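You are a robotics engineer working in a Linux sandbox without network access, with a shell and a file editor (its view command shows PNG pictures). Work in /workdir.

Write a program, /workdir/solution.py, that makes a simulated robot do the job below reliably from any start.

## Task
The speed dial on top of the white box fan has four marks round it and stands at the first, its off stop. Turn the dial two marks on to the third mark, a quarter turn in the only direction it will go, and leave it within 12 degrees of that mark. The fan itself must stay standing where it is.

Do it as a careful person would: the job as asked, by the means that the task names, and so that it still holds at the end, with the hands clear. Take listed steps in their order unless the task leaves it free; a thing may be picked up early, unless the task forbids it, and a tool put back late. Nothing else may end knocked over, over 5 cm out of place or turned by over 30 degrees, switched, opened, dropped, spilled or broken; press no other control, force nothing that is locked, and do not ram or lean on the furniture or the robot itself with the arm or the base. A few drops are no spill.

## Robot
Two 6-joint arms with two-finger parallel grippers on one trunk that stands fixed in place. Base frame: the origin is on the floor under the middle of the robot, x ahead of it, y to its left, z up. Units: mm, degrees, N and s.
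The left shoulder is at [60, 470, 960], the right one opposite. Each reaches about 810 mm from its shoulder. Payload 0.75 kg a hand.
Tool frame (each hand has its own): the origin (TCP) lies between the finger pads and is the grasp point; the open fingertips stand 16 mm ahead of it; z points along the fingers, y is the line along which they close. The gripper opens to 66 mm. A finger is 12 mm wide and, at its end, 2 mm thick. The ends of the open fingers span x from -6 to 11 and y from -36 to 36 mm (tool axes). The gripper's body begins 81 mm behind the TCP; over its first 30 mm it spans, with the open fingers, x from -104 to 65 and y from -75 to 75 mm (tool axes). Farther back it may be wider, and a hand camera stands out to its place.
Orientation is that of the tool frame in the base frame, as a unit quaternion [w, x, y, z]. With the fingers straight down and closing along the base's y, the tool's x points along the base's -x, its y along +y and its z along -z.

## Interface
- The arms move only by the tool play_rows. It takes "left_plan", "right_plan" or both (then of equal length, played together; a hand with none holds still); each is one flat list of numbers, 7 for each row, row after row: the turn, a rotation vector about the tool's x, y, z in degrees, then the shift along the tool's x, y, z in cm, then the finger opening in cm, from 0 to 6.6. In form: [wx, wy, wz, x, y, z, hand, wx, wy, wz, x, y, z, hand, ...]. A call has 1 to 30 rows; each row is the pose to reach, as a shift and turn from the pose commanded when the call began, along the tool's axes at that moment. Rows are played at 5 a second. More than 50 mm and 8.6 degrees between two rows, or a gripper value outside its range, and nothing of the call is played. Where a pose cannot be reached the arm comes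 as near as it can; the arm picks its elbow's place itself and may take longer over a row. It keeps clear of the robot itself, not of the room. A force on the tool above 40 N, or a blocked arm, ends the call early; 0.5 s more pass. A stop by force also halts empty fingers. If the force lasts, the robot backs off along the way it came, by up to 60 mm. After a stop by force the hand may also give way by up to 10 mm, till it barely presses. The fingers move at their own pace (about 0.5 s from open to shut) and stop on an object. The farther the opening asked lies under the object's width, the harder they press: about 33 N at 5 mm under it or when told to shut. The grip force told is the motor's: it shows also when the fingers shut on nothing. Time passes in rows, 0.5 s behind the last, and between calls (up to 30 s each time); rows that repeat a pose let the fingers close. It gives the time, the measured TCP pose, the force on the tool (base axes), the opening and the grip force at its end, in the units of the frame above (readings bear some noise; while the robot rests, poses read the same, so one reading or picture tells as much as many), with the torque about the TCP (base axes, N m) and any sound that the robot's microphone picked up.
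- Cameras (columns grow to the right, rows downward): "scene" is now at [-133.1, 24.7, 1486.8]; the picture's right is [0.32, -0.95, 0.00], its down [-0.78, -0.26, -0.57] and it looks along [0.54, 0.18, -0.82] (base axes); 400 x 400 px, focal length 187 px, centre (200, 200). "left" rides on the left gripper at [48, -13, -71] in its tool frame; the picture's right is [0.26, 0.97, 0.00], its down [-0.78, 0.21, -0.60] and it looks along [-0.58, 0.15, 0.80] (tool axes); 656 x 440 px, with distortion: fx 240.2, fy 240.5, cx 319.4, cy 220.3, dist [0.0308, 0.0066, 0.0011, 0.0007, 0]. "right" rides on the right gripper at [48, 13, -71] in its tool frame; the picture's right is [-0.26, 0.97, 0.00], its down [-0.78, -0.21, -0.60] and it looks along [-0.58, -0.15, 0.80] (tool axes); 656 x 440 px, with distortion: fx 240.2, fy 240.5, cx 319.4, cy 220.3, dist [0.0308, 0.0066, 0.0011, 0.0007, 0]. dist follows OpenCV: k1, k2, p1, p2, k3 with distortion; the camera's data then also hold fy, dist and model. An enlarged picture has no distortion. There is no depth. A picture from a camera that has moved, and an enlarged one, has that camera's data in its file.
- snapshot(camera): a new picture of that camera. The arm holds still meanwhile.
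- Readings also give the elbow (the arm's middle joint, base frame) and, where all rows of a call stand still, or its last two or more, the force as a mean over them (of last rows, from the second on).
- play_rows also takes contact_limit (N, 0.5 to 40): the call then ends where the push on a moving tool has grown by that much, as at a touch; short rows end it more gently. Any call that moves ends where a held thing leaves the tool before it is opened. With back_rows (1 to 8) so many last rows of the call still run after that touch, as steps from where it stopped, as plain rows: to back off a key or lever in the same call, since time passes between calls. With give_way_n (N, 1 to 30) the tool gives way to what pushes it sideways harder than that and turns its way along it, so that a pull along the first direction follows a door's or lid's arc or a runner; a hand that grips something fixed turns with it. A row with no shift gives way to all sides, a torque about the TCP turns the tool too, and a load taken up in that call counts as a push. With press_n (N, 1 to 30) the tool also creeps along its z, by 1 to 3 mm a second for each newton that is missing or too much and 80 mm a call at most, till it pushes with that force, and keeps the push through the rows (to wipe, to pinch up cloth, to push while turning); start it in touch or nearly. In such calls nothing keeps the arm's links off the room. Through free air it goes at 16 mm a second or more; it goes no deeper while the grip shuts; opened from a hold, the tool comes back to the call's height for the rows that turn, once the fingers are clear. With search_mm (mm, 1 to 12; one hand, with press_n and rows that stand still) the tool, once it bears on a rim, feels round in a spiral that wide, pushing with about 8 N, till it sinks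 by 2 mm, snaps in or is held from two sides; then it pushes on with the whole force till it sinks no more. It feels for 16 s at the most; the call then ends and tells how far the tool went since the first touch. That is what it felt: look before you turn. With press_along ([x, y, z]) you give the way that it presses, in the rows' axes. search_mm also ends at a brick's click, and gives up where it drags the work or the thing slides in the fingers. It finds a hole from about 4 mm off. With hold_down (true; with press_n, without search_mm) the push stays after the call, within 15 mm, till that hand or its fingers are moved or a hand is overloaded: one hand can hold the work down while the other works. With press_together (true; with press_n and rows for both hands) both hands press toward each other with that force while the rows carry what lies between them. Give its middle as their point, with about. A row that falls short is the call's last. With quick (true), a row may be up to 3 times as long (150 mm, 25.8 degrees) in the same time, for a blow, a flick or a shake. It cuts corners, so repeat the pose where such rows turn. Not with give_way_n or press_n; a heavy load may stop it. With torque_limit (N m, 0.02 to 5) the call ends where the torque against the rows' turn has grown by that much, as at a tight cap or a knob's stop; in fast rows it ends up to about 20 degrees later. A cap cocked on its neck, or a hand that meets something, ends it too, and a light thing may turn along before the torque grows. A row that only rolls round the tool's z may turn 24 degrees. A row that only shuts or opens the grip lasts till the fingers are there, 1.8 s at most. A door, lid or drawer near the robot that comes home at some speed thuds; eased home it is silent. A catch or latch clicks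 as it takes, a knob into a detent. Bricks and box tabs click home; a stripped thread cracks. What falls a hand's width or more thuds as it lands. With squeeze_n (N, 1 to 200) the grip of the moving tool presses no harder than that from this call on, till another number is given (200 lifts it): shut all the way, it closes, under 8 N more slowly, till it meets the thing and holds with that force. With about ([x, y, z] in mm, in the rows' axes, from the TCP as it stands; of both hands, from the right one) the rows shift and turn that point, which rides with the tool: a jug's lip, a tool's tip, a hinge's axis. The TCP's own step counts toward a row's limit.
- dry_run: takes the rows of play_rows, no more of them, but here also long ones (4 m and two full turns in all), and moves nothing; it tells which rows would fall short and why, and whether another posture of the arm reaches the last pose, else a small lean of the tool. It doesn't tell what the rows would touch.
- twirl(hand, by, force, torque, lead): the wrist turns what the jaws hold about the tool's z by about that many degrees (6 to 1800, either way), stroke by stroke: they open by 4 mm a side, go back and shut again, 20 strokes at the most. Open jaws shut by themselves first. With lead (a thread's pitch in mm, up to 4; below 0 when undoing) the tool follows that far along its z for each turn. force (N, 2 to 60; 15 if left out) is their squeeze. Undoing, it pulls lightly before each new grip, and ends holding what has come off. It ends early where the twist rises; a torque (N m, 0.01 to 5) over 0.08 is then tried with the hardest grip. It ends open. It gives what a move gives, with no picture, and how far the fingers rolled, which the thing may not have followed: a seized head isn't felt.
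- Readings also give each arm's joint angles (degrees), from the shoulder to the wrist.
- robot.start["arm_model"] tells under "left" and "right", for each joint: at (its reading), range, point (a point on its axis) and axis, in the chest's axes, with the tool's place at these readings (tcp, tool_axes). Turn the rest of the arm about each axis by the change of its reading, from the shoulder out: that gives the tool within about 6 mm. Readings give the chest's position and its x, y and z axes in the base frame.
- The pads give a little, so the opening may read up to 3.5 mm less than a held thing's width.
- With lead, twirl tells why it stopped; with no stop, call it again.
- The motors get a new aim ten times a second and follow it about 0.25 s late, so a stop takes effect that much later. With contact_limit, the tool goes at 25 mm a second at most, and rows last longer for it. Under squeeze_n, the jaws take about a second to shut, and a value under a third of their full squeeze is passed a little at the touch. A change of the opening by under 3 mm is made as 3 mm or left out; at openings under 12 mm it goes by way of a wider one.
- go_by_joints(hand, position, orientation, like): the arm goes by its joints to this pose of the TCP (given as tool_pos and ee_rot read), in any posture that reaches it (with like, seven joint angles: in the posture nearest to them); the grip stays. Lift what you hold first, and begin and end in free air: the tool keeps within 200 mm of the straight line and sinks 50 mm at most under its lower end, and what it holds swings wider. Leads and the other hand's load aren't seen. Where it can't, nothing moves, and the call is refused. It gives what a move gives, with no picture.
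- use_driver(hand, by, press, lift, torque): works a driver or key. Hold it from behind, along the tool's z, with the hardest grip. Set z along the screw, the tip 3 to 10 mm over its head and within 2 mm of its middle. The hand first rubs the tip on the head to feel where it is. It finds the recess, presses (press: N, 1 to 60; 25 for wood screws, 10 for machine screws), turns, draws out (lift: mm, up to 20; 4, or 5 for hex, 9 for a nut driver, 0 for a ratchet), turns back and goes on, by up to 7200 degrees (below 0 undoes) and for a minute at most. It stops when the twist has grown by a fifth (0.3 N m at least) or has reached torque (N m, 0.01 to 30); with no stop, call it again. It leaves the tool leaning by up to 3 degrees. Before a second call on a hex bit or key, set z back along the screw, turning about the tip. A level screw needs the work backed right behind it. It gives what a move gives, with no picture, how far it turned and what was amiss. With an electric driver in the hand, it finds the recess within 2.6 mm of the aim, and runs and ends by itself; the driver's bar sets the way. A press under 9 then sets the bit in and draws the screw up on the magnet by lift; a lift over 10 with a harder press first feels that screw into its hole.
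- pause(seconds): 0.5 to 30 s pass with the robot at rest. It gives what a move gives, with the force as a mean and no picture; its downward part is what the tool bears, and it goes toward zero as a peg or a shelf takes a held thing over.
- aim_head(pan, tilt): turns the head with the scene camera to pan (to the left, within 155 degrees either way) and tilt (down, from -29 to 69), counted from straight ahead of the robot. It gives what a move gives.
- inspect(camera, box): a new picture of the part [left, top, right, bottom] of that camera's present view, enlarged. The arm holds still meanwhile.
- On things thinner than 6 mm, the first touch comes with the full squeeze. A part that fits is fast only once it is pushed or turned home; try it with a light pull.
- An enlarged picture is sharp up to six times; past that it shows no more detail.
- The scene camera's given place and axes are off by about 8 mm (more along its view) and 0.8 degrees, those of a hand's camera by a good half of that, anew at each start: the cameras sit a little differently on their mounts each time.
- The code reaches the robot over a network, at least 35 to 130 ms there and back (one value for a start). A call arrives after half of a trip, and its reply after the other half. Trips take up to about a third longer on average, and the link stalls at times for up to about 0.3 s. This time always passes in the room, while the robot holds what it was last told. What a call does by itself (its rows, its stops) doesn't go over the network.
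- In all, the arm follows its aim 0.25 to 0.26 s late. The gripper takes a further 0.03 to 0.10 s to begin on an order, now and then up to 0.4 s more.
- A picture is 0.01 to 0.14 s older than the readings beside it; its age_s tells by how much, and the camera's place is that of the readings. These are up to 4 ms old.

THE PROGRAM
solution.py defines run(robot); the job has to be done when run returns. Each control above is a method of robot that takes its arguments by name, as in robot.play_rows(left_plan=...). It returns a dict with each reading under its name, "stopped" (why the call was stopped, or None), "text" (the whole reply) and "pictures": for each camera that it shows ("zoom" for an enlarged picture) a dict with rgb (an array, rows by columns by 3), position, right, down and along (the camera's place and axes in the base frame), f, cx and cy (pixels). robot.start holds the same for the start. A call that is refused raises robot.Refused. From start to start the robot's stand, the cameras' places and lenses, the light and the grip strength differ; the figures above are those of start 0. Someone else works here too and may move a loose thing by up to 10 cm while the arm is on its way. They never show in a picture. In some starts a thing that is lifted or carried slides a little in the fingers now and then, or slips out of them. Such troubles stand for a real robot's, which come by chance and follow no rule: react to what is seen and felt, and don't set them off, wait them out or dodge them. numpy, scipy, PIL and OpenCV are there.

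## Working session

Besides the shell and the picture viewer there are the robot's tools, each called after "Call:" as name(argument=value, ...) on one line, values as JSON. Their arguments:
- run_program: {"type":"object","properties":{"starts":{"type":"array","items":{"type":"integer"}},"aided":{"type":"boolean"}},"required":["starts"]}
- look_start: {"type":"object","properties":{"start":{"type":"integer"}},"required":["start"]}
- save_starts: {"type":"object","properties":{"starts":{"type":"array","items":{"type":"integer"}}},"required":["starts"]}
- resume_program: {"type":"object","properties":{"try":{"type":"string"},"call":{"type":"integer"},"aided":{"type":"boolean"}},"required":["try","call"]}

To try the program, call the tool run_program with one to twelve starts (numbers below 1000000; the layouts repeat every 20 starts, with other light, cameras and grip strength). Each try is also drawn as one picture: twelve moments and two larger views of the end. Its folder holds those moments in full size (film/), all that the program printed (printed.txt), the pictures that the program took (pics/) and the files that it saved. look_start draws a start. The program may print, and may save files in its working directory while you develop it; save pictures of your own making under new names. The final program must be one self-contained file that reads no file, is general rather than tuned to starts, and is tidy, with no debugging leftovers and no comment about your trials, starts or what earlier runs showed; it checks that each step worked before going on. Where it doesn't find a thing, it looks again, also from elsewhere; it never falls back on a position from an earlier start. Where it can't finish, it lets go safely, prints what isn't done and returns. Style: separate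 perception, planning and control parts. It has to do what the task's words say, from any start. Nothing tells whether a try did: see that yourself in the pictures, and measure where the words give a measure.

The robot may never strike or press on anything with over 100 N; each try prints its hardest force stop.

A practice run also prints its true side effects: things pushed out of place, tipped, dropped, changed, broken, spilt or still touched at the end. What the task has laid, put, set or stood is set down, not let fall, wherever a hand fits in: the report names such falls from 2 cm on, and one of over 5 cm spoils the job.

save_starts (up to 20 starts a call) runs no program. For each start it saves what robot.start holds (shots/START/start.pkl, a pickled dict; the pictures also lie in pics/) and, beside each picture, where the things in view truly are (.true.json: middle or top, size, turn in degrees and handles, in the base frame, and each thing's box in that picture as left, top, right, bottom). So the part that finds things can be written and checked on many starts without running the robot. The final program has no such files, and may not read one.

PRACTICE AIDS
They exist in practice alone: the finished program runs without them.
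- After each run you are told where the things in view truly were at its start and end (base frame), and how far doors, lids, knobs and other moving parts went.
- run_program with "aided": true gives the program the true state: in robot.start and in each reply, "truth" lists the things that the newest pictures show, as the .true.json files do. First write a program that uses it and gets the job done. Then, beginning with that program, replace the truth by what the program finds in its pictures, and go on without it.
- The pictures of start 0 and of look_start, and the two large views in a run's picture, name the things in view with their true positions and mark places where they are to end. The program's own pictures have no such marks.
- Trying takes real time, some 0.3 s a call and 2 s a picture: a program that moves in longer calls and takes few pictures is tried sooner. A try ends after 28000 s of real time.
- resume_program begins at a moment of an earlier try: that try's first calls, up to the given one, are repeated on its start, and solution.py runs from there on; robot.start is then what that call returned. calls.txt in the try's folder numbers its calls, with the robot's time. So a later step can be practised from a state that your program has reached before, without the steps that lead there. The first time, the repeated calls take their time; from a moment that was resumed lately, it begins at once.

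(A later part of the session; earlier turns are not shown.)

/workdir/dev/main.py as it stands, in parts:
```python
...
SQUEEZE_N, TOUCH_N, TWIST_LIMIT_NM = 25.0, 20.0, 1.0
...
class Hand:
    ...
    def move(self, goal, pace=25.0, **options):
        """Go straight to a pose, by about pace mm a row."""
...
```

```bash
cd /workdir; ls; cat dev/main.py
```

```text
dev
pics
runs
shots
solution.py
start0
"""Turn the speed dial on top of the box fan from its off stop to the third mark.

The head finds the four numerals round the dial. A hand camera then measures the
dial's pose from them, the fingers take the dial's bar, the wrist rolls, and the
camera reads the bar's angle against the numerals. Units: mm, degrees, N.
"""
from dataclasses import dataclass
from itertools import product

import cv2
import numpy as np
from scipy import ndimage
from scipy.optimize import least_squares
from scipy.spatial import KDTree
from scipy.spatial.transform import Rotation

# The dial's frame has its origin on the fan's top, z up along the dial's axis and
# y toward the first mark. Dial angles count clockwise from that mark.
MARKS = np.array([[0.0, 31.0, 0], [21.85, 21.8, 0], [30.87, -0.14, 0], [21.6, -21.9, 0]])
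NUMERAL_CELL = 0.5
NUMERAL_ART = """
    ....####.... .....##..... .....##..... ....####....
    ...######... ...#####.... ...######... ...#######..
    ..###..###.. ..######.... ..########.. ..########..
    ..##....##.. .##..###.... .###....###. .###....###.
    .###....###. .....###.... ........###. ........###.
    .###....###. .....###.... ........##.. ........##..
    .###....###. .....###.... .......###.. .....####...
    .###....###. .....###.... ......###... .....###....
    .###....###. .....###.... .....###.... ......####..
    .###....###. .....###.... ....###..... ........###.
    .###....###. .....###.... ...###...... ........###.
    ..##....##.. .....###.... ..###....... .###....###.
    ..###..###.. .....###.... .#########.. ..###..####.
    ...######... .##########. .##########. ..########..
    ....####.... .##########. .##########. ....####....
"""
BASE_TOP, BAR_TOP, BAR_WIDTH = 7.0, 25.0, 10.0
GOAL_ANGLE = 90.0
AIM_TOLERANCE, TASK_TOLERANCE = 5.0, 12.0

# The end of a finger as the hand camera sees it: tool x, outward from the pad, tool z.
FINGER_OUTLINE = np.array([[12.3, 10.6, -4], [8.3, 1.6, 16], [8.3, 0, 16],
                           [-1.7, 0, 16], [-8.6, 1.8, -4]])
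FINGERTIP_AHEAD, FINGERTIP_THICKNESS = 16.0, 2.0
WIDE_OPEN, STRADDLE = 66.0, 24.0

# How far back from the grip, along the fingers, the hand stops to look.
SURVEY, HOVER, ABOVE_BAR = 130.0, 50.0, 22.0
BASE_CLEARANCE = 3.5
REACH_SHARE, MAX_LEAN = 0.965, 35.0
SQUEEZE_N, TOUCH_N, TWIST_LIMIT_NM = 25.0, 20.0, 1.0


class Trouble(Exception):
    """A step did not work out."""


def unit(vectors):
    return vectors / np.linalg.norm(vectors, axis=-1, keepdims=True)


def angle_between(a, b):
    return np.degrees(np.arccos(np.clip(unit(a) @ unit(b), -1, 1)))


def turn(rotation_vector):
    return Rotation.from_rotvec(rotation_vector, degrees=True).as_matrix()


@dataclass(frozen=True)
class Frame:
    """An origin and three axes (the columns of a matrix)."""
    origin: np.ndarray
    axes: np.ndarray

    def outer(self, points):
        return self.origin + np.asarray(points) @ self.axes.T

    def inner(self, points):
        return (np.asarray(points) - self.origin) @ self.axes

    def moved(self, shift=(0, 0, 0), rotation=(0, 0, 0)):
        """This frame, shifted along and turned about its own axes."""
        return Frame(self.outer(shift), self.axes @ turn(rotation))

    def relative(self, other):
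        """The other frame in this frame's coordinates."""
        return Frame(self.inner(other.origin), self.axes.T @ other.axes)

    def rotation_vector(self):
        return Rotation.from_matrix(self.axes).as_rotvec(degrees=True)


# ---------------------------------------------------------------- perception

def camera_frame(picture):
    axes = np.column_stack([picture[name] for name in ("right", "down", "along")])
    return Frame(np.array(picture["position"], float), Rotation.from_matrix(axes).as_matrix())


class View:
    """A grey, undistorted picture with the camera that took it."""

    def __init__(self, picture, camera):
        self.camera = camera
        self.focal = np.array([picture["f"], picture.get("fy", picture["f"])])
        self.centre = np.array([picture["cx"], picture["cy"]]) - 0.5
        self.grey = np.asarray(picture["rgb"], np.float32).mean(axis=2)
        if picture.get("dist") is not None:
            lens = np.eye(3)
            lens[:2, :2], lens[:2, 2] = np.diag(self.focal), self.centre
            self.grey = cv2.undistort(self.grey, lens, np.array(picture["dist"], float))

    def project(self, points):
        local = self.camera.inner(points)
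        return self.centre + self.focal * local[..., :2] / np.maximum(local[..., 2:], 1.0)

    def pixel_size(self, point):
        return np.linalg.norm(point - self.camera.origin) / self.focal[0]

    def top_view(self, frame, half_size, step):
        """The frame's xy plane as seen from above: x to the right, y up."""
        count = round(half_size / step)
        ticks = np.arange(-count, count + 1) * step
        x, y = np.meshgrid(ticks, -ticks)
        pixels = self.project(frame.outer(np.dstack([x, y, 0 * x]))).astype(np.float32)
        return cv2.remap(self.grey, pixels, None, cv2.INTER_CUBIC)


def ink(top, step):
    """How much darker thin strokes are than the surface round them, from 0 to 1."""
    smooth = ndimage.gaussian_filter(top, 0.8)
    disc = cv2.getStructuringElement(cv2.MORPH_ELLIPSE, (round(4.5 / step) | 1,) * 2)
    surface = cv2.morphologyEx(smooth, cv2.MORPH_CLOSE, disc)
    return (surface - smooth) / np.maximum(surface, 10)


def numeral_template(index, step, blur):
    rows = [line.split()[index] for line in NUMERAL_ART.strip().splitlines()]
    cells = np.array([[cell == "#" for cell in row] for row in rows], np.float32)
    ticks = np.arange(-round(6 / step), round(6 / step) + 1) * step / NUMERAL_CELL
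    places = np.meshgrid(*[ticks + (size - 1) / 2 for size in cells.shape], indexing="ij")
    sharp = ndimage.map_coordinates(cells, places, order=1, mode="grid-constant")
    return ndimage.gaussian_filter(sharp, blur / step)


def peak_offset(before, peak, after):
    return 0.5 * (before - after) / min(before - 2 * peak + after, -1e-6)


def match_numeral(view, dial, index, step=0.25):
    """The pixel of a numeral that lies near where the dial's pose puts it, or None."""
    place = dial.moved(MARKS[index])
    blur = np.hypot(0.2, 0.7 * view.pixel_size(place.origin))
    patch = ink(view.top_view(place, 10, step), step)
    score = cv2.matchTemplate(patch, numeral_template(index, step, blur), cv2.TM_CCOEFF_NORMED)
    row, column = np.unravel_index(score.argmax(), score.shape)
    middle = len(score) // 2
    if score.max() < 0.7 or max(abs(row - middle), abs(column - middle)) == middle:
        return None
    x = column - middle + peak_offset(*score[row, column - 1:column + 2])
    y = row - middle + peak_offset(*score[row - 1:row + 2, column])
    return view.project(place.outer([x * step, -y * step, 0]))


def fit_dial(view, guess, needed, tilt_doubt):
    """The dial's pose from its numerals, or None if fewer than needed are seen."""
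    dial = guess
    for _ in range(3):
        pixels = {index: match_numeral(view, dial, index) for index in range(len(MARKS))}
        seen = [index for index, pixel in pixels.items() if pixel is not None]
        if len(seen) < 2:
            return None
        noise = np.hypot(0.15, 0.04 / view.pixel_size(guess.origin))

        def misfit(change):
            predicted = view.project(guess.moved(change[:3], change[3:]).outer(MARKS[seen]))
            errors = (predicted - [pixels[index] for index in seen]).ravel() / noise
            return np.concatenate([errors, change[3:5] / tilt_doubt])

        fit = least_squares(misfit, np.zeros(6))
        dial = guess.moved(fit.x[:3], fit.x[3:])
    return dial if len(seen) >= needed and np.abs(fit.fun).max() < 6 else None


def dark_spots(view, plane, radius, step=0.7):
    """Lone dark spots of a numeral's size, as complex x + iy in a plane."""
    strokes = ink(view.top_view(plane, radius, step), step)
    narrow, wide = (ndimage.gaussian_filter(strokes, size / step) for size in (2.0, 5.0))
    peaks = narrow == ndimage.maximum_filter(narrow, round(7 / step))
    rows, columns = np.nonzero(peaks & (narrow > 0.05) & (narrow > 1.6 * wide))
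    middle = len(strokes) // 2
    return ((columns - middle) - 1j * (rows - middle)) * step


def dial_guesses(view, around, radius):
    """Level dial poses whose marks fall on four dark spots, the closest fit first."""
    plane = Frame(around, np.eye(3))
    spots = dark_spots(view, plane, radius)
    if len(spots) < len(MARKS):
        return []
    pattern = MARKS[:, 0] + 1j * MARKS[:, 1]
    first, last = (ends.ravel() for ends in np.meshgrid(spots, spots))
    factor = (last - first) / (pattern[-1] - pattern[0])
    plausible = (0.6 < abs(factor)) & (abs(factor) < 1.6)
    factor = factor[plausible]
    centre = first[plausible] - factor * pattern[0]
    between = centre[:, None] + factor[:, None] * pattern[1:-1]
    tree = KDTree(np.column_stack([spots.real, spots.imag]))
    miss = tree.query(np.stack([between.real, between.imag], axis=-1))[0].max(axis=1) / abs(factor)
    eye = view.camera.origin
    return [Frame(eye + (plane.outer([centre[k].real, centre[k].imag, 0]) - eye) / abs(factor[k]),
                  turn([0, 0, np.angle(factor[k], deg=True)]))
            for k in np.argsort(miss)[:120] if miss[k] < 4]


def find_dial(view, around, radius, tilt_doubt):
    """Search the picture near a point for all four numerals; the dial's pose or None."""
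    for guess in dial_guesses(view, around, radius):
        dial = fit_dial(view, guess, len(MARKS), tilt_doubt)
        if dial is not None:
            return dial
    return None


def bar_angle(view, dial, step=0.25):
    """The dial's angle: the direction of the bar's long edges. None if it is unclear."""
    surroundings = np.percentile(view.top_view(dial, 30, 1.0), 70)
    under_finger = view.top_view(dial.moved([0, 0, BAR_TOP]), 10, 0.5) < 0.4 * surroundings
    if under_finger.mean() > 0.03:
        return None

    def straightness(angle):
        top = view.top_view(dial.moved([0, 0, BAR_TOP - 2], [0, 0, -angle]), 12, step)
        slope = ndimage.gaussian_filter(np.log(np.maximum(top, 0) + 10), 1.3, order=(0, 1)) / step
        return np.sum(np.tanh(slope / 0.05).mean(axis=0) ** 4)

    angles = np.arange(-22.0, 158.0)
    scores = ndimage.gaussian_filter1d([straightness(angle) for angle in angles], 1.5, mode="wrap")
    best = angles[scores.argmax()]
    rivals = scores[np.abs((angles - best + 90) % 180 - 90) > 25]
    return best if scores.max() > 2 * rivals.max() else None


def finger_outlines(opening):
    """Both fingers' outlines in tool coordinates."""
    return [(FINGER_OUTLINE + [0, opening / 2, 0]) * [1, side, 1] for side in (-1, 1)]


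def camera_shift(view, opening):
    """How far a hand camera sits off its given place, in tool axes, or None.

    The view's camera is in tool coordinates. The shift is the one that lays the
    fingers' outlines on dark-to-light edges of the picture.
    """
    points, outward = [], []
    for side, outline in zip((1, -1), finger_outlines(opening)):
        for start, end in zip(outline, outline[1:]):
            along = unit(view.project(end) - view.project(start))
            count = round(np.linalg.norm(end - start) / 1.5)
            points += list(np.linspace(start, end, count + 2)[1:-1])
            outward += [side * np.array([along[1], -along[0]])] * count
    points, outward = np.array(points), np.array(outward)
    pixel_size = view.pixel_size(points.mean(axis=0))
    shift = np.zeros(3)
    for across, deep, step in ((14, 6, 1.0), (5, 5, 0.35), (5, 5, 0.12)):
        gap = max(1.2 * step, 0.5) / pixel_size
        light = np.log(ndimage.gaussian_filter(view.grey, gap / 2) + 15)
        grid = np.array(list(product(*(range(-n, n + 1) for n in (across, across, deep)))))
        shifts = shift + (grid * [step, step, 3 * step]) @ view.camera.axes.T
        pixels = view.project(points - shifts[:, None])
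        outside, inside = (ndimage.map_coordinates(light, (pixels + way * gap * outward).T[::-1],
                                                   order=1, mode="nearest") for way in (1, -1))
        contrast = np.tanh((outside - inside) / 0.6)
        best = contrast.sum(axis=0).argmax()
        shift = shifts[best]
    on_edge = [np.mean(finger > 0.15) for finger in np.split(contrast[:, best], 2)]
    return shift if min(on_edge) > 0.65 else None


# ------------------------------------------------------------------ planning

class Reach:
    """Which tool poses one arm can take without stretching out."""

    def __init__(self, start, side):
        model = start["arm_model"][side]
        chest = Frame(np.array(start["chest position"]), np.array(start["chest axes"]).T)
        self.shoulder, elbow, wrist = chest.outer(model["point"])[[1, 3, 5]]
        self.radius = REACH_SHARE * (np.linalg.norm(elbow - self.shoulder) + np.linalg.norm(wrist - elbow))
        self.length = np.linalg.norm(chest.outer(model["tcp"]) - wrist) + FINGERTIP_AHEAD

    def lean(self, dial, standoff):
        """The least lean of the tool that serves from the standoff down to the grip."""
        to_shoulder = self.shoulder - dial.outer([0, 0, BAR_TOP / 2])
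        distance = np.linalg.norm(to_shoulder)
        back = self.length + np.array([0, standoff])
        cosine = np.max((distance ** 2 + back ** 2 - self.radius ** 2) / (2 * distance * back))
        allowed = np.degrees(np.arccos(np.clip(cosine, -1, 1)))
        return max(angle_between(dial.axes[:, 2], to_shoulder) - allowed, 0.0)

    def tool_axis(self, dial, standoff):
        """The fingers' direction: as nearly down the dial's axis as the arm allows."""
        lean, up = self.lean(dial, standoff), dial.axes[:, 2]
        if lean > MAX_LEAN:
            raise Trouble("the dial is out of reach")
        return -turn(lean * unit(np.cross(up, self.shoulder - dial.origin))) @ up

    def facing(self, dial):
        """Of the two ways round to take the bar, the one with more wrist roll to spare."""
        halfway = pointer(dial, GOAL_ANGLE / 2)
        return 1 if halfway[:2] @ (self.shoulder - dial.origin)[:2] > 0 else -1

    def standby(self, lift=0.0):
        """A pose in front of the shoulder, fingers down, out of the head's way."""
        place = self.shoulder + [270, -170 * np.sign(self.shoulder[1]), 140 + lift]
        return Frame(place, np.diag([-1.0, 1.0, -1.0]))


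def pointer(dial, angle):
    return dial.moved(rotation=[0, 0, -angle]).axes[:, 1]


def grip_pose(dial, angle, tool_axis, facing, standoff=0.0):
    """The tool pose that straddles the bar at a dial angle, or a standoff back from it.

    The tool's axis crosses the dial's midway up the gripped part of the bar, so a
    leaning hand can drive the dial like a universal joint, by rolling alone.
    """
    closing = unit(np.cross(tool_axis, facing * pointer(dial, angle)))
    axes = np.column_stack([np.cross(closing, tool_axis), closing, tool_axis])
    lean = np.radians(angle_between(-tool_axis, dial.axes[:, 2]))
    tips = BASE_TOP + BASE_CLEARANCE + (STRADDLE / 2 + FINGERTIP_THICKNESS) * np.sin(lean)
    crossing = (tips - BAR_WIDTH / 2 * np.sin(lean) + BAR_TOP) / 2
    back = FINGERTIP_AHEAD - (crossing - tips) / np.cos(lean) + standoff
    return Frame(dial.outer([0, 0, crossing]) - back * tool_axis, axes)


# ------------------------------------------------------------------- control

class Hand:
    """One arm with its gripper and camera."""

    def __init__(self, robot, side):
        self.robot, self.side = robot, side
        self.reach = Reach(robot.start, side)
        self._note(robot.start)
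        self.opening = WIDE_OPEN
        self.lens = robot.start["pictures"][side]
        self.mount = self.pose.relative(camera_frame(self.lens))
        self.shift = np.zeros(3)

    def _note(self, reply):
        w, x, y, z = reply[f"{self.side}_ee_rot"]
        self.pose = Frame(np.array(reply[f"{self.side}_tool_pos"], float),
                          Rotation.from_quat([x, y, z, w]).as_matrix())
        self.width = reply[f"{self.side}_gripper_width"]

    def _play(self, rotation, shift, count, **options):
        """Ease through a turn and shift in tool axes; returns why it stopped, or None."""
        shares = (1 - np.cos(np.linspace(0, np.pi, count + 1)[1:])) / 2
        rows = [[*share * np.asarray(rotation), *share * np.asarray(shift) / 10, self.opening / 10]
                for share in [*shares, 1, 1]]
        reply = self.robot.play_rows(**{f"{self.side}_plan": np.ravel(rows).tolist()}, **options)
        self._note(reply)
        return reply["stopped"]

    def move(self, goal, pace=25.0, **options):
        """Go straight to a pose, by about pace mm a row."""
        way = self.pose.relative(goal)
        rotation = way.rotation_vector()
        count = max(np.linalg.norm(way.origin) / pace, np.linalg.norm(rotation) / 5, 1)
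        stopped = self._play(rotation, way.origin, min(int(np.ceil(count)), 28), **options)
        if stopped:
            raise Trouble(f"the {self.side} arm was stopped: {stopped}")
        if np.linalg.norm(goal.origin - self.pose.origin) > 20:
            raise Trouble(f"the {self.side} arm fell short of its goal")

    def roll(self, angle):
        """Roll about the fingers' direction; gives up at a hard stop."""
        return self._play([0, 0, angle], [0, 0, 0], int(abs(angle) / 5) + 1, torque_limit=TWIST_LIMIT_NM)

    def set_opening(self, opening, **options):
        self.opening = opening
        self._play([0, 0, 0], [0, 0, 0], 1, **options)

    def let_go(self):
        """Free the bar, if held, and draw the fingers straight back."""
        if self.opening < STRADDLE:
            self.set_opening(STRADDLE)
        if self.opening < WIDE_OPEN:
            self._play([0, 0, 0], [0, 0, -HOVER], 6)
            self.set_opening(WIDE_OPEN)

    def picture(self, points=None):
        """The whole picture, or an enlargement that holds these points (tool coordinates)."""
        if points is None:
            return self.robot.snapshot(camera=self.side)["pictures"][self.side]
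        pixels = View(self.lens, self.mount).project(points - self.shift)
        size = np.array(self.lens["rgb"].shape[1::-1])
        corners = np.clip([pixels.min(axis=0) - 30, pixels.max(axis=0) + 30], 0, size)
        box = corners.astype(int).ravel().tolist()
        return self.robot.inspect(camera=self.side, box=box)["pictures"]["zoom"]

    def view(self, picture):
        """The picture with the camera where the fingertips show it to be."""
        camera = camera_frame(picture)
        axes = camera.axes @ self.mount.axes.T
        self.pose = Frame(camera.origin - axes @ self.mount.origin, axes)
        return View(picture, Frame(camera.origin + axes @ self.shift, camera.axes))


def search_with_head(robot):
    """Sweep the space before the robot with enlarged pictures; the dial's pose or None."""
    lens = robot.start["pictures"]["scene"]
    half = lens["f"] * np.tan(np.radians(12.5))
    box = [round(lens[axis] + way * half) for way in (-1, 1) for axis in ("cx", "cy")]
    for tilt, pan in product((45, 30, 60), (0, 20, -20, 40, -40)):
        robot.aim_head(pan=pan, tilt=tilt)
        picture = robot.inspect(camera="scene", box=box)["pictures"]["zoom"]
        view = View(picture, camera_frame(picture))
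        dial = find_dial(view, view.camera.outer([0, 0, 900]), 280, tilt_doubt=0.5)
        if dial is not None:
            return dial
    return None


def search_with_hand(hand):
    """Look about with a hand's camera from its standby place; the dial's pose or None."""
    for roll in (0, 30, -30):
        hand.move(hand.reach.standby().moved(rotation=[0, 0, roll]))
        view = hand.view(hand.picture())
        dial = find_dial(view, view.camera.outer([0, 0, 350]), 300, tilt_doubt=2.0)
        if dial is not None:
            return dial
    return None


def locate_dial(robot, hands):
    for hand in hands:
        hand.move(hand.reach.standby())
    dial = search_with_head(robot) or search_with_hand(hands[0]) or search_with_hand(hands[1])
    if dial is None:
        raise Trouble("the dial was not found")
    return dial


class DialWork:
    """One hand at the dial, steered by its own camera."""

    def __init__(self, hand, dial):
        self.hand, self.dial = hand, dial
        self.angle = 0.0
        self.facing = hand.reach.facing(dial)
        self.tool_axis = hand.reach.tool_axis(dial, SURVEY)

    def _pose(self, standoff, angle=None):
        angle = self.angle if angle is None else angle
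        return grip_pose(self.dial, angle, self.tool_axis, self.facing, standoff)

    def _close_up(self):
        points = [self.hand.pose.inner(self.dial.outer(MARKS)), *finger_outlines(self.hand.opening)]
        return self.hand.picture(np.vstack(points))

    def _measure(self, picture):
        """Renew the dial's pose; near the grip the fingers may hide two numerals."""
        view = self.hand.view(picture)
        dial = find_dial(view, self.dial.origin, 70, tilt_doubt=4.0) or fit_dial(view, self.dial, 2, 1.0)
        if dial is None:
            raise Trouble("the hand's camera lost the dial")
        self.dial = dial
        return view

    def _hover_poses(self, standoff):
        """A pose to look from, then others in case that view does not serve."""
        for roll, extra in ((0, 0), (25, -10), (-25, 0), (50, -10)):
            yield self._pose(standoff + extra, self.angle + roll)

    def survey(self):
        """Find the dial anew from well above it."""
        for pose in self._hover_poses(SURVEY):
            self.hand.move(pose)
            view = self.hand.view(self.hand.picture())
            dial = find_dial(view, self.dial.origin, 180, tilt_doubt=4.0)
            if dial is not None:
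                self.dial = dial
                self.tool_axis = self.hand.reach.tool_axis(dial, HOVER)
                return
        raise Trouble("the hand's camera does not find the dial")

    def calibrate(self):
        """Find the camera's true place from the fingertips, seen against the fan's top."""
        for pose in self._hover_poses(HOVER):
            self.hand.move(pose)
            picture = self._close_up()
            shift = camera_shift(View(picture, self.hand.mount), self.hand.width)
            if shift is not None:
                self.hand.shift = shift
                self._measure(picture)
                self.tool_axis = self.hand.reach.tool_axis(self.dial, HOVER)
                return
        raise Trouble("the hand's camera does not make out the fingertips")

    def read_angle(self):
        for pose in self._hover_poses(HOVER):
            self.hand.move(pose)
            view = self._measure(self._close_up())
            angle = bar_angle(view, self.dial)
            if angle is not None:
                self.angle = angle
                return angle
        raise Trouble("the dial's angle cannot be read")

    def _align(self, standoff, tolerance):
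        """Move and look in turn until the fingers are seen to be in place."""
        for _ in range(6):
            self.hand.move(self._pose(standoff), pace=6.0, contact_limit=TOUCH_N)
            self._measure(self._close_up())
            error = self.hand.pose.inner(self._pose(standoff).origin)
            print("align", standoff, error.round(1), self.dial.origin.round(1), self.dial.rotation_vector().round(1))
            if np.abs(error).max() < tolerance:
                return
        raise Trouble("the fingers do not line up with the dial")

    def take_bar(self):
        self.hand.set_opening(STRADDLE)
        self._align(ABOVE_BAR, 2.5)
        self._align(0.0, 1.8)
        self.hand.set_opening(0.0, squeeze_n=SQUEEZE_N)
        print("grip", self.hand.width)
        if not BAR_WIDTH - 5 < self.hand.width < BAR_WIDTH + 8:
            raise Trouble(f"the fingers closed to {self.hand.width:.0f} mm, not on the dial's bar")

    def turn_to(self, angle):
        """Roll the wrist, then make up once for what the soft joint lags behind."""
        goal = self.hand.pose.moved(rotation=self._pose(0).relative(self._pose(0, angle)).rotation_vector())
        for _ in range(2):
            remaining = self.hand.pose.relative(goal).rotation_vector()[2]
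            print("remaining", remaining, self.hand.width)
            if abs(remaining) < 1.5 or self.hand.roll(remaining):
                break
        self.angle = angle - self.hand.pose.relative(goal).rotation_vector()[2]


def set_dial(robot, hands):
    """Find the dial and turn it until it is seen at the goal; returns its angle."""
    dial = locate_dial(robot, hands)
    hand = min(hands, key=lambda hand: (hand.reach.lean(dial, HOVER),
                                        np.linalg.norm(hand.reach.shoulder - dial.origin)))
    work = DialWork(hand, dial)
    work.survey()
    work.calibrate()
    for _ in range(3):
        if abs(work.read_angle() - GOAL_ANGLE) <= AIM_TOLERANCE:
            return work.angle
        print(f"The dial stands at {work.angle:.0f} degrees; turning it with the {hand.side} hand.")
        work.take_bar()
        work.turn_to(GOAL_ANGLE)
        hand.let_go()
    if abs(work.read_angle() - GOAL_ANGLE) > TASK_TOLERANCE:
        raise Trouble(f"the dial stays at {work.angle:.0f} degrees")
    return work.angle


def withdraw(robot, hands):
    for hand in hands:
        try:
            hand.let_go()
            hand.move(hand.reach.standby())
        except (Trouble, robot.Refused) as trouble:
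            print(f"The {hand.side} hand is not back in its place: {trouble}.")


def run(robot):
    hands = [Hand(robot, side) for side in ("left", "right")]
    for _ in range(3):
        try:
            angle = set_dial(robot, hands)
            print(f"Done: the dial stands at {angle:.0f} degrees, at the third mark.")
            return
        except (Trouble, robot.Refused) as trouble:
            print(f"Backing off: {trouble}.")
        finally:
            withdraw(robot, hands)
    print("Not done: the dial was not seen to stand at the third mark.")
```

```bash
cd /workdir; cat dev/wrap.py; ls runs; cat runs/005_start0/log.txt | cut -c1-330
```

```text
_run = run
def run(robot):
    log = open("log.txt", "w")
    class Spy:
        start = robot.start
        Refused = robot.Refused
        def __getattr__(self, name):
            def call(**kw):
                out = getattr(robot, name)(**kw)
                if name == "play_rows":
                    side = "left" if "left_plan" in kw else "right"
                    rows = np.reshape(kw[side + "_plan"], (-1, 7))
                    extra = [l for l in out["text"].split("\n") if not l.startswith(("left_", "right_", "chest", "head", "t:")) and "joints allow" not in l]
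                    print(out["t"], side[0], len(rows), (rows[-1] * [1, 1, 1, 10, 10, 10, 10]).round(1).tolist(), {k: v for k, v in kw.items() if "plan" not in k}, "P", out[side + "_tool_pos"], "F", out[side + "_force"], "Tz", out[side + "_torque"][2], "w", out[side + "_gripper_width"], "J", out[side + "_joint angles"], extra, file=log, flush=True)
                else:
                    t = [(x["name"][:9], x["centre"], x.get("now")) for x in out.get("truth", []) if "rotor" not in x["name"]]
                    print("   ", name, t, file=log, flush=True)
                return out
            return call
    _run(Spy())
002_start0
003_start1
003_start10
003_start11
003_start12
003_start2
003_start3
003_start4
003_start5
003_start6
003_start7
003_start8
003_start9
004_start0
004_start1
004_start2
005_start0
005_start2
1.8 l 6 [0.5, -0.6, 0.0, 81.1, -3.2, -43.9, 66.0] {} P [332.6, 299.5, 1095.5] F [12.7, -5.2, 4.1] Tz -0.02 w 66.0 J [32.1, -6.6, 0.0, 90.8, -0.1, 96.2, 32.1] []
5.1 r 14 [-0.8, -0.3, 0.1, 24.0, -268.0, -76.7, 66.0] {} P [332.9, -299.2, 1096.3] F [11.4, 8.3, 5.8] Tz -0.03 w 66.0 J [31.7, -6.7, 0.0, 90.7, 0.6, 96.2, 31.5] []
    aim_head [('fan speed', [515.0, 116.0, 848.0], 0.0)]
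    inspect [('fan speed', [515.0, 116.0, 848.0], 0.0)]
9.8 l 13 [4.9, -2.3, -50.3, -157.0, -174.7, 93.4, 66.0] {} P [486.8, 126.7, 1008.7] F [-22.1, 19.3, -9.8] Tz -0.07 w 66.0 J [38.9, 38.5, 0.0, 42.0, -0.2, 94.2, 89.0] []
    snapshot [('fan speed', [515.0, 116.0, 848.0], 0.0)]
11.7 l 6 [-2.1, -0.5, -1.7, -4.7, -18.2, 97.2, 66.0] {} P [508.8, 111.7, 913.5] F [-21.4, 15.9, -2.5] Tz -0.03 w 66.0 J [38.8, 48.5, 0.0, 41.6, -0.5, 87.0, 90.4] []
    inspect [('fan speed', [515.0, 116.0, 848.0], 0.0), ('box fan', [630.0, 20.0, 588.0], None)]
13.2 l 3 [0.6, -0.5, 0.1, -5.0, -1.1, -1.1, 66.0] {} P [513.4, 115.0, 914.2] F [-21.0, 17.0, -3.8] Tz 0.05 w 66.0 J [38.4, 48.6, 0.0, 41.5, -1.0, 86.6, 90.4] []
    inspect [('fan speed', [515.0, 116.0, 848.0], 0.0), ('box fan', [630.0, 20.0, 588.0], None)]
14.7 l 3 [0.0, 0.0, 0.0, 0.0, 0.0, 0.0, 24.0] {} P [515.0, 114.2, 912.8] F [-1.5, 0.7, 2.4] Tz 0.0 w 23.9 J [38.4, 48.6, 0.0, 41.7, -1.1, 85.9, 90.4] []
16.9 l 7 [-0.5, 0.0, 0.5, 0.9, 2.4, 25.6, 24.0] {'contact_limit': 20.0} P [516.0, 113.8, 894.1] F [3.6, -4.1, 5.3] Tz 0.04 w 23.9 J [38.4, 48.9, 0.0, 44.8, -1.1, 82.4, 90.1] []
    inspect [('fan speed', [515.0, 116.0, 848.0], 0.0), ('box fan', [630.0, 20.0, 588.0], None)]
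18.4 l 4 [-0.5, 0.1, 0.3, 1.0, 2.3, 7.2, 24.0] {'contact_limit': 20.0} P [513.8, 115.2, 884.9] F [5.4, -4.0, 6.3] Tz 0.0 w 23.9 J [38.4, 49.1, 0.0, 46.1, -1.1, 81.5, 89.8] []
    inspect [('fan speed', [515.0, 116.0, 848.0], 0.0), ('box fan', [630.0, 20.0, 588.0], None)]
20.5 l 6 [0.1, 0.0, -0.0, 0.8, -0.6, 20.0, 24.0] {'contact_limit': 20.0} P [515.3, 114.0, 865.5] F [5.5, -3.8, 5.9] Tz -0.03 w 23.9 J [38.4, 50.4, 0.0, 47.4, -1.1, 78.9, 89.8] []
    inspect [('fan speed', [515.0, 116.0, 848.0], 0.0), ('box fan', [630.0, 20.0, 588.0], None)]
22.2 l 3 [0.0, 0.0, 0.0, 0.0, 0.0, 0.0, 0.0] {'squeeze_n': 25.0} P [514.8, 114.3, 865.0] F [-15.2, 13.4, 1.9] Tz -0.04 w 11.1 J [38.4, 50.4, 0.0, 47.4, -1.1, 79.0, 89.8] []
26.9 l 21 [0.0, 0.0, 90.0, 0.0, 0.0, 0.0, 0.0] {'torque_limit': 1.0} P [515.0, 114.1, 864.7] F [-1.8, 1.9, 5.6] Tz 0.1 w 10.9 J [38.4, 50.5, 0.0, 47.3, -1.0, 79.0, 0.0] ['heard: click, click']
28.7 l 3 [0.0, 0.0, 0.0, 0.0, 0.0, 0.0, 24.0] {} P [514.9, 114.2, 864.1] F [12.7, -10.5, 2.7] Tz 0.0 w 23.9 J [38.4, 50.5, 0.0, 47.5, -1.1, 78.8, 0.0] []
30.9 l 8 [0.0, 0.0, 0.0, 0.0, 0.0, -50.0, 24.0] {} P [510.2, 117.5, 891.2] F [-4.4, 4.8, -8.3] Tz -0.01 w 23.9 J [38.4, 50.4, 0.0, 42.4, -1.1, 86.3, 0.0] []
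32.3 l 3 [0.0, 0.0, 0.0, 0.0, 0.0, 0.0, 66.0] {} P [510.5, 117.1, 891.5] F [23.0, -17.2, 1.4] Tz 0.06 w 66.0 J [38.4, 50.3, 0.0, 42.4, -1.1, 86.3, -0.2] []
33.4 l 3 [0.0, -2.2, -0.3, -3.1, -0.2, -23.5, 66.0] {} P [511.6, 114.9, 914.2] F [2.0, -0.8, -4.8] Tz -0.02 w 66.0 J [38.5, 48.5, 0.0, 41.6, -1.1, 87.0, -0.2] []
    inspect [('fan speed', [515.0, 116.0, 848.0], 89.7), ('box fan', [630.0, 20.0, 588.0], None)]
37.2 l 15 [0.1, 3.3, -38.7, 247.8, 34.5, -198.1, 66.0] {} P [327.5, 300.4, 1106.5] F [11.7, -7.4, 5.7] Tz -0.03 w 66.0 J [32.1, -8.8, 0.0, 91.1, 0.5, 95.8, 31.8] []
38.4 r 3 [0.3, -0.3, 0.1, 2.9, -1.0, -3.8, 66.0] {} P [329.6, -301.9, 1098.7] F [10.7, 4.8, 1.4] Tz 0.05 w 66.0 J [31.7, -7.4, 0.0, 91.0, 0.4, 96.7, 31.7] []
```

```bash
cd /workdir; grep -v "^    " runs/005_start2/log.txt | cut -c1-380; cat runs/005_start2/printed.txt
```

```text
1.8 l 6 [0.3, -0.5, 0.0, 20.4, 70.8, -46.5, 66.0] {} P [331.0, 298.7, 1096.1] F [11.5, -8.9, 6.0] Tz 0.01 w 66.0 J [32.2, -6.6, 0.0, 90.7, 0.2, 96.5, 32.2] []
4.8 r 12 [-0.6, -0.5, 0.1, -46.6, -233.9, -42.5, 66.0] {} P [332.1, -296.9, 1097.2] F [11.6, 9.6, 6.6] Tz -0.03 w 66.0 J [32.2, -6.4, 0.0, 90.2, 0.5, 96.6, 32.3] []
10.0 l 15 [17.3, -8.9, -49.4, -196.7, -206.9, 103.8, 66.0] {} P [525.3, 94.7, 997.3] F [-17.9, 15.7, -6.1] Tz -0.02 w 66.0 J [39.0, 39.3, 0.0, 44.5, -0.2, 77.7, 88.7] []
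11.9 l 6 [-3.1, 0.3, 0.4, -8.4, 8.7, 93.5, 66.0] {} P [548.9, 85.9, 906.2] F [-23.0, 16.9, -3.8] Tz 0.05 w 66.0 J [38.1, 49.8, 0.0, 42.0, 0.1, 72.4, 87.5] []
13.6 l 3 [1.8, 0.3, -0.1, -0.3, -4.2, -6.8, 66.0] {} P [551.5, 84.0, 906.2] F [14.5, -12.0, 3.7] Tz 0.03 w 66.0 J [38.0, 49.8, 0.0, 42.2, 0.5, 71.3, 87.4] []
15.3 l 3 [0.0, 0.0, 0.0, 0.0, 0.0, 0.0, 24.0] {} P [551.6, 84.1, 906.2] F [-1.1, 0.6, -0.4] Tz 0.03 w 24.1 J [38.0, 49.9, 0.0, 42.1, 0.5, 71.3, 87.4] []
17.2 l 6 [0.9, 0.0, 1.0, 0.4, -1.6, 20.7, 24.0] {'contact_limit': 20.0} P [557.2, 80.2, 895.9] F [7.3, -4.9, 5.3] Tz 0.04 w 24.1 J [37.9, 50.6, 0.0, 42.9, 0.6, 68.2, 86.4] []
18.5 l 4 [-0.8, 0.0, 0.1, 0.2, 1.7, 8.7, 24.0] {'contact_limit': 20.0} P [556.4, 80.1, 889.3] F [-7.1, 5.7, -4.7] Tz 0.0 w 24.1 J [37.9, 51.7, 0.0, 42.0, 0.8, 69.0, 86.2] ["stopped in row 2 (left hand): the force on the tool changed by as much as was asked; the commanded pose now lies on the row's line, as far along as the tool got"]
20.7 l 8 [0.0, 0.0, 0.0, 0.0, 0.0, -50.0, 24.0] {} P [544.9, 89.4, 926.3] F [15.3, -11.3, -3.1] Tz -0.07 w 24.1 J [37.9, 47.3, 0.0, 43.1, 0.7, 73.4, 86.2] []
22.6 l 3 [0.0, 0.0, 0.0, 0.0, 0.0, 0.0, 66.0] {} P [544.8, 89.5, 926.0] F [7.7, -5.9, 2.6] Tz -0.01 w 66.0 J [37.9, 47.2, 0.0, 43.2, 0.7, 73.3, 86.2] []
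26.4 l 16 [-15.0, 7.2, 48.1, -16.5, 239.9, -250.6, 66.0] {} P [328.5, 302.8, 1108.5] F [10.6, -7.5, 4.4] Tz 0.05 w 66.0 J [31.7, -8.6, 0.0, 90.5, 0.3, 96.6, 31.8] []
27.6 r 3 [0.2, -0.5, -0.1, 2.0, -3.1, -2.7, 66.0] {} P [330.6, -299.5, 1097.1] F [6.2, 4.3, 3.5] Tz 0.01 w 66.0 J [32.1, -6.7, 0.0, 90.6, 0.2, 96.9, 32.3] []
28.8 l 3 [-1.0, 1.3, 0.0, -1.4, -2.6, 8.7, 66.0] {} P [327.2, 302.6, 1107.8] F [2.8, -1.7, 5.4] Tz 0.01 w 66.0 J [31.9, -8.6, 0.0, 90.6, 0.2, 96.7, 32.0] []
30.0 r 3 [-0.2, -0.7, -0.2, 0.5, -0.5, -2.8, 66.0] {} P [330.9, -300.1, 1098.5] F [11.7, 7.4, 6.6] Tz -0.01 w 66.0 J [32.1, -7.0, 0.0, 90.7, 0.1, 96.7, 32.0] []
35.0 l 15 [15.6, -8.0, -49.6, -197.5, -208.4, 125.8, 66.0] {} P [525.1, 92.5, 978.4] F [-19.6, 17.1, -6.1] Tz -0.03 w 66.0 J [39.1, 40.9, 0.0, 44.9, -0.2, 77.2, 88.9] []
36.8 l 5 [-0.3, -0.0, 0.4, -7.7, -2.6, 70.0, 66.0] {} P [546.8, 85.1, 911.6] F [-19.2, 14.3, -1.6] Tz 0.04 w 66.0 J [38.4, 48.6, 0.0, 43.4, -0.3, 71.6, 88.2] []
38.3 l 3 [1.0, 0.6, 0.2, -2.1, -3.5, -1.1, 66.0] {} P [551.0, 84.4, 913.8] F [-19.0, 14.4, -1.7] Tz 0.0 w 66.0 J [38.0, 48.9, 0.0, 42.7, 0.6, 71.2, 87.2] []
40.0 l 3 [0.0, 0.0, 0.0, 0.0, 0.0, 0.0, 24.0] {} P [552.6, 83.6, 913.7] F [-16.2, 12.3, -2.7] Tz 0.02 w 24.1 J [37.9, 48.9, 0.0, 42.8, 0.5, 70.5, 87.1] []
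42.3 l 7 [-0.3, 0.1, 0.7, 0.9, 2.2, 27.3, 24.0] {'contact_limit': 20.0} P [555.6, 81.2, 888.9] F [-18.3, 14.8, 0.6] Tz 0.0 w 24.1 J [38.0, 51.4, 0.0, 42.7, 0.5, 68.7, 86.6] []
44.6 l 7 [0.2, 0.0, 0.3, -0.2, -2.6, 24.5, 24.0] {'contact_limit': 20.0} P [563.6, 74.5, 867.2] F [-13.6, 9.9, 2.1] Tz 0.06 w 24.1 J [38.0, 55.5, 0.0, 39.0, 0.5, 68.0, 86.3] []
46.4 l 3 [0.0, 0.0, 0.0, 0.0, 0.0, 0.0, 0.0] {'squeeze_n': 25.0} P [563.3, 74.0, 867.1] F [-21.9, 17.2, -0.6] Tz 0.07 w 14.3 J [38.0, 55.6, 0.0, 38.8, 0.7, 68.1, 86.1] []
51.0 l 20 [0.0, 0.0, 89.4, 0.0, 0.0, 0.0, 0.0] {'torque_limit': 1.0} P [564.0, 75.1, 868.2] F [13.7, -9.3, 13.2] Tz 0.05 w 10.9 J [37.8, 56.0, 0.0, 37.7, 0.8, 69.2, -2.8] ['heard: click, click']
53.4 l 3 [0.0, 0.0, 0.0, 0.0, 0.0, 0.0, 24.0] {} P [563.9, 75.3, 868.1] F [8.9, -7.0, 1.4] Tz 0.06 w 24.0 J [37.8, 56.0, 0.0, 37.7, 0.8, 69.2, -2.8] []
55.6 l 8 [0.0, 0.0, 0.0, 0.0, 0.0, -50.0, 24.0] {} P [552.5, 82.5, 890.9] F [21.9, -18.6, -1.9] Tz 0.03 w 24.0 J [38.0, 51.6, 0.0, 41.5, 0.8, 70.9, -3.3] []
57.4 l 3 [0.0, 0.0, 0.0, 0.0, 0.0, 0.0, 66.0] {} P [552.7, 82.5, 891.1] F [-2.7, 2.1, -0.2] Tz -0.02 w 65.8 J [38.0, 51.7, 0.0, 41.4, 0.7, 70.9, -3.3] []
58.6 l 3 [-0.2, -1.5, -0.9, -4.9, 1.3, -22.4, 66.0] {} P [551.2, 85.2, 912.1] F [6.1, -4.7, -6.0] Tz -0.03 w 65.8 J [37.9, 49.3, 0.0, 42.1, 0.4, 71.8, -2.6] []
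62.9 l 17 [-5.7, 16.2, -40.2, 239.8, 20.4, -269.1, 66.0] {} P [325.2, 301.0, 1106.8] F [8.8, -6.1, 2.3] Tz 0.0 w 65.8 J [32.4, -9.2, 0.0, 91.5, 0.2, 95.9, 32.2] []
64.1 r 3 [-0.1, -0.3, 0.0, 0.8, 0.1, -1.4, 66.0] {} P [329.8, -301.0, 1100.2] F [4.0, 2.6, 0.3] Tz -0.04 w 66.0 J [32.1, -7.5, 0.0, 90.8, 0.0, 96.5, 31.9] []
The dial stands at 1 degrees; turning it with the left hand.
align 22.0 [0.2 1.7 8.7] [565.   73.  835.4] [  3.9  -0.6 139.3]
Backing off: the left arm was stopped: stopped in row 2 (left hand): the force on the tool changed by as much as was asked; the commanded pose now lies on the row's line, as far along as the tool got.
The dial stands at 1 degrees; turning it with the left hand.
align 22.0 [-0.2 -2.5  2.5] [564.9  73.1 835.6] [  3.7  -0.6 139.3]
align 0.0 [-0.8 -0.2  0.8] [565.9  73.  835.7] [  3.7  -0.6 139.3]
grip 14.3
remaining 89.37857068891186 14.3
remaining 0.5801723423966315 10.9
Done: the dial stands at 90 degrees, at the third mark.
```

```bash
cd /workdir; python - <<'E'
import re
s=open('dev/main.py').read()
s=s.replace("SQUEEZE_N, TOUCH_N, TWIST_LIMIT_NM = 25.0, 20.0, 1.0","SQUEEZE_N, TWIST_LIMIT_NM = 25.0, 1.0")
s=s.replace("pace=6.0, contact_limit=TOUCH_N)","pace=5.0)")
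s=s.replace("def move(self, goal, pace=25.0, **options):","def move(self, goal, pace=25.0):")
s=s.replace("min(int(np.ceil(count)), 28), **options)","min(int(np.ceil(count)), 28))")
open('dev/main.py','w').write(s)
E
cat dev/main.py dev/wrap.py > solution.py; python -c "import solution"
```

```text
(no output)
```

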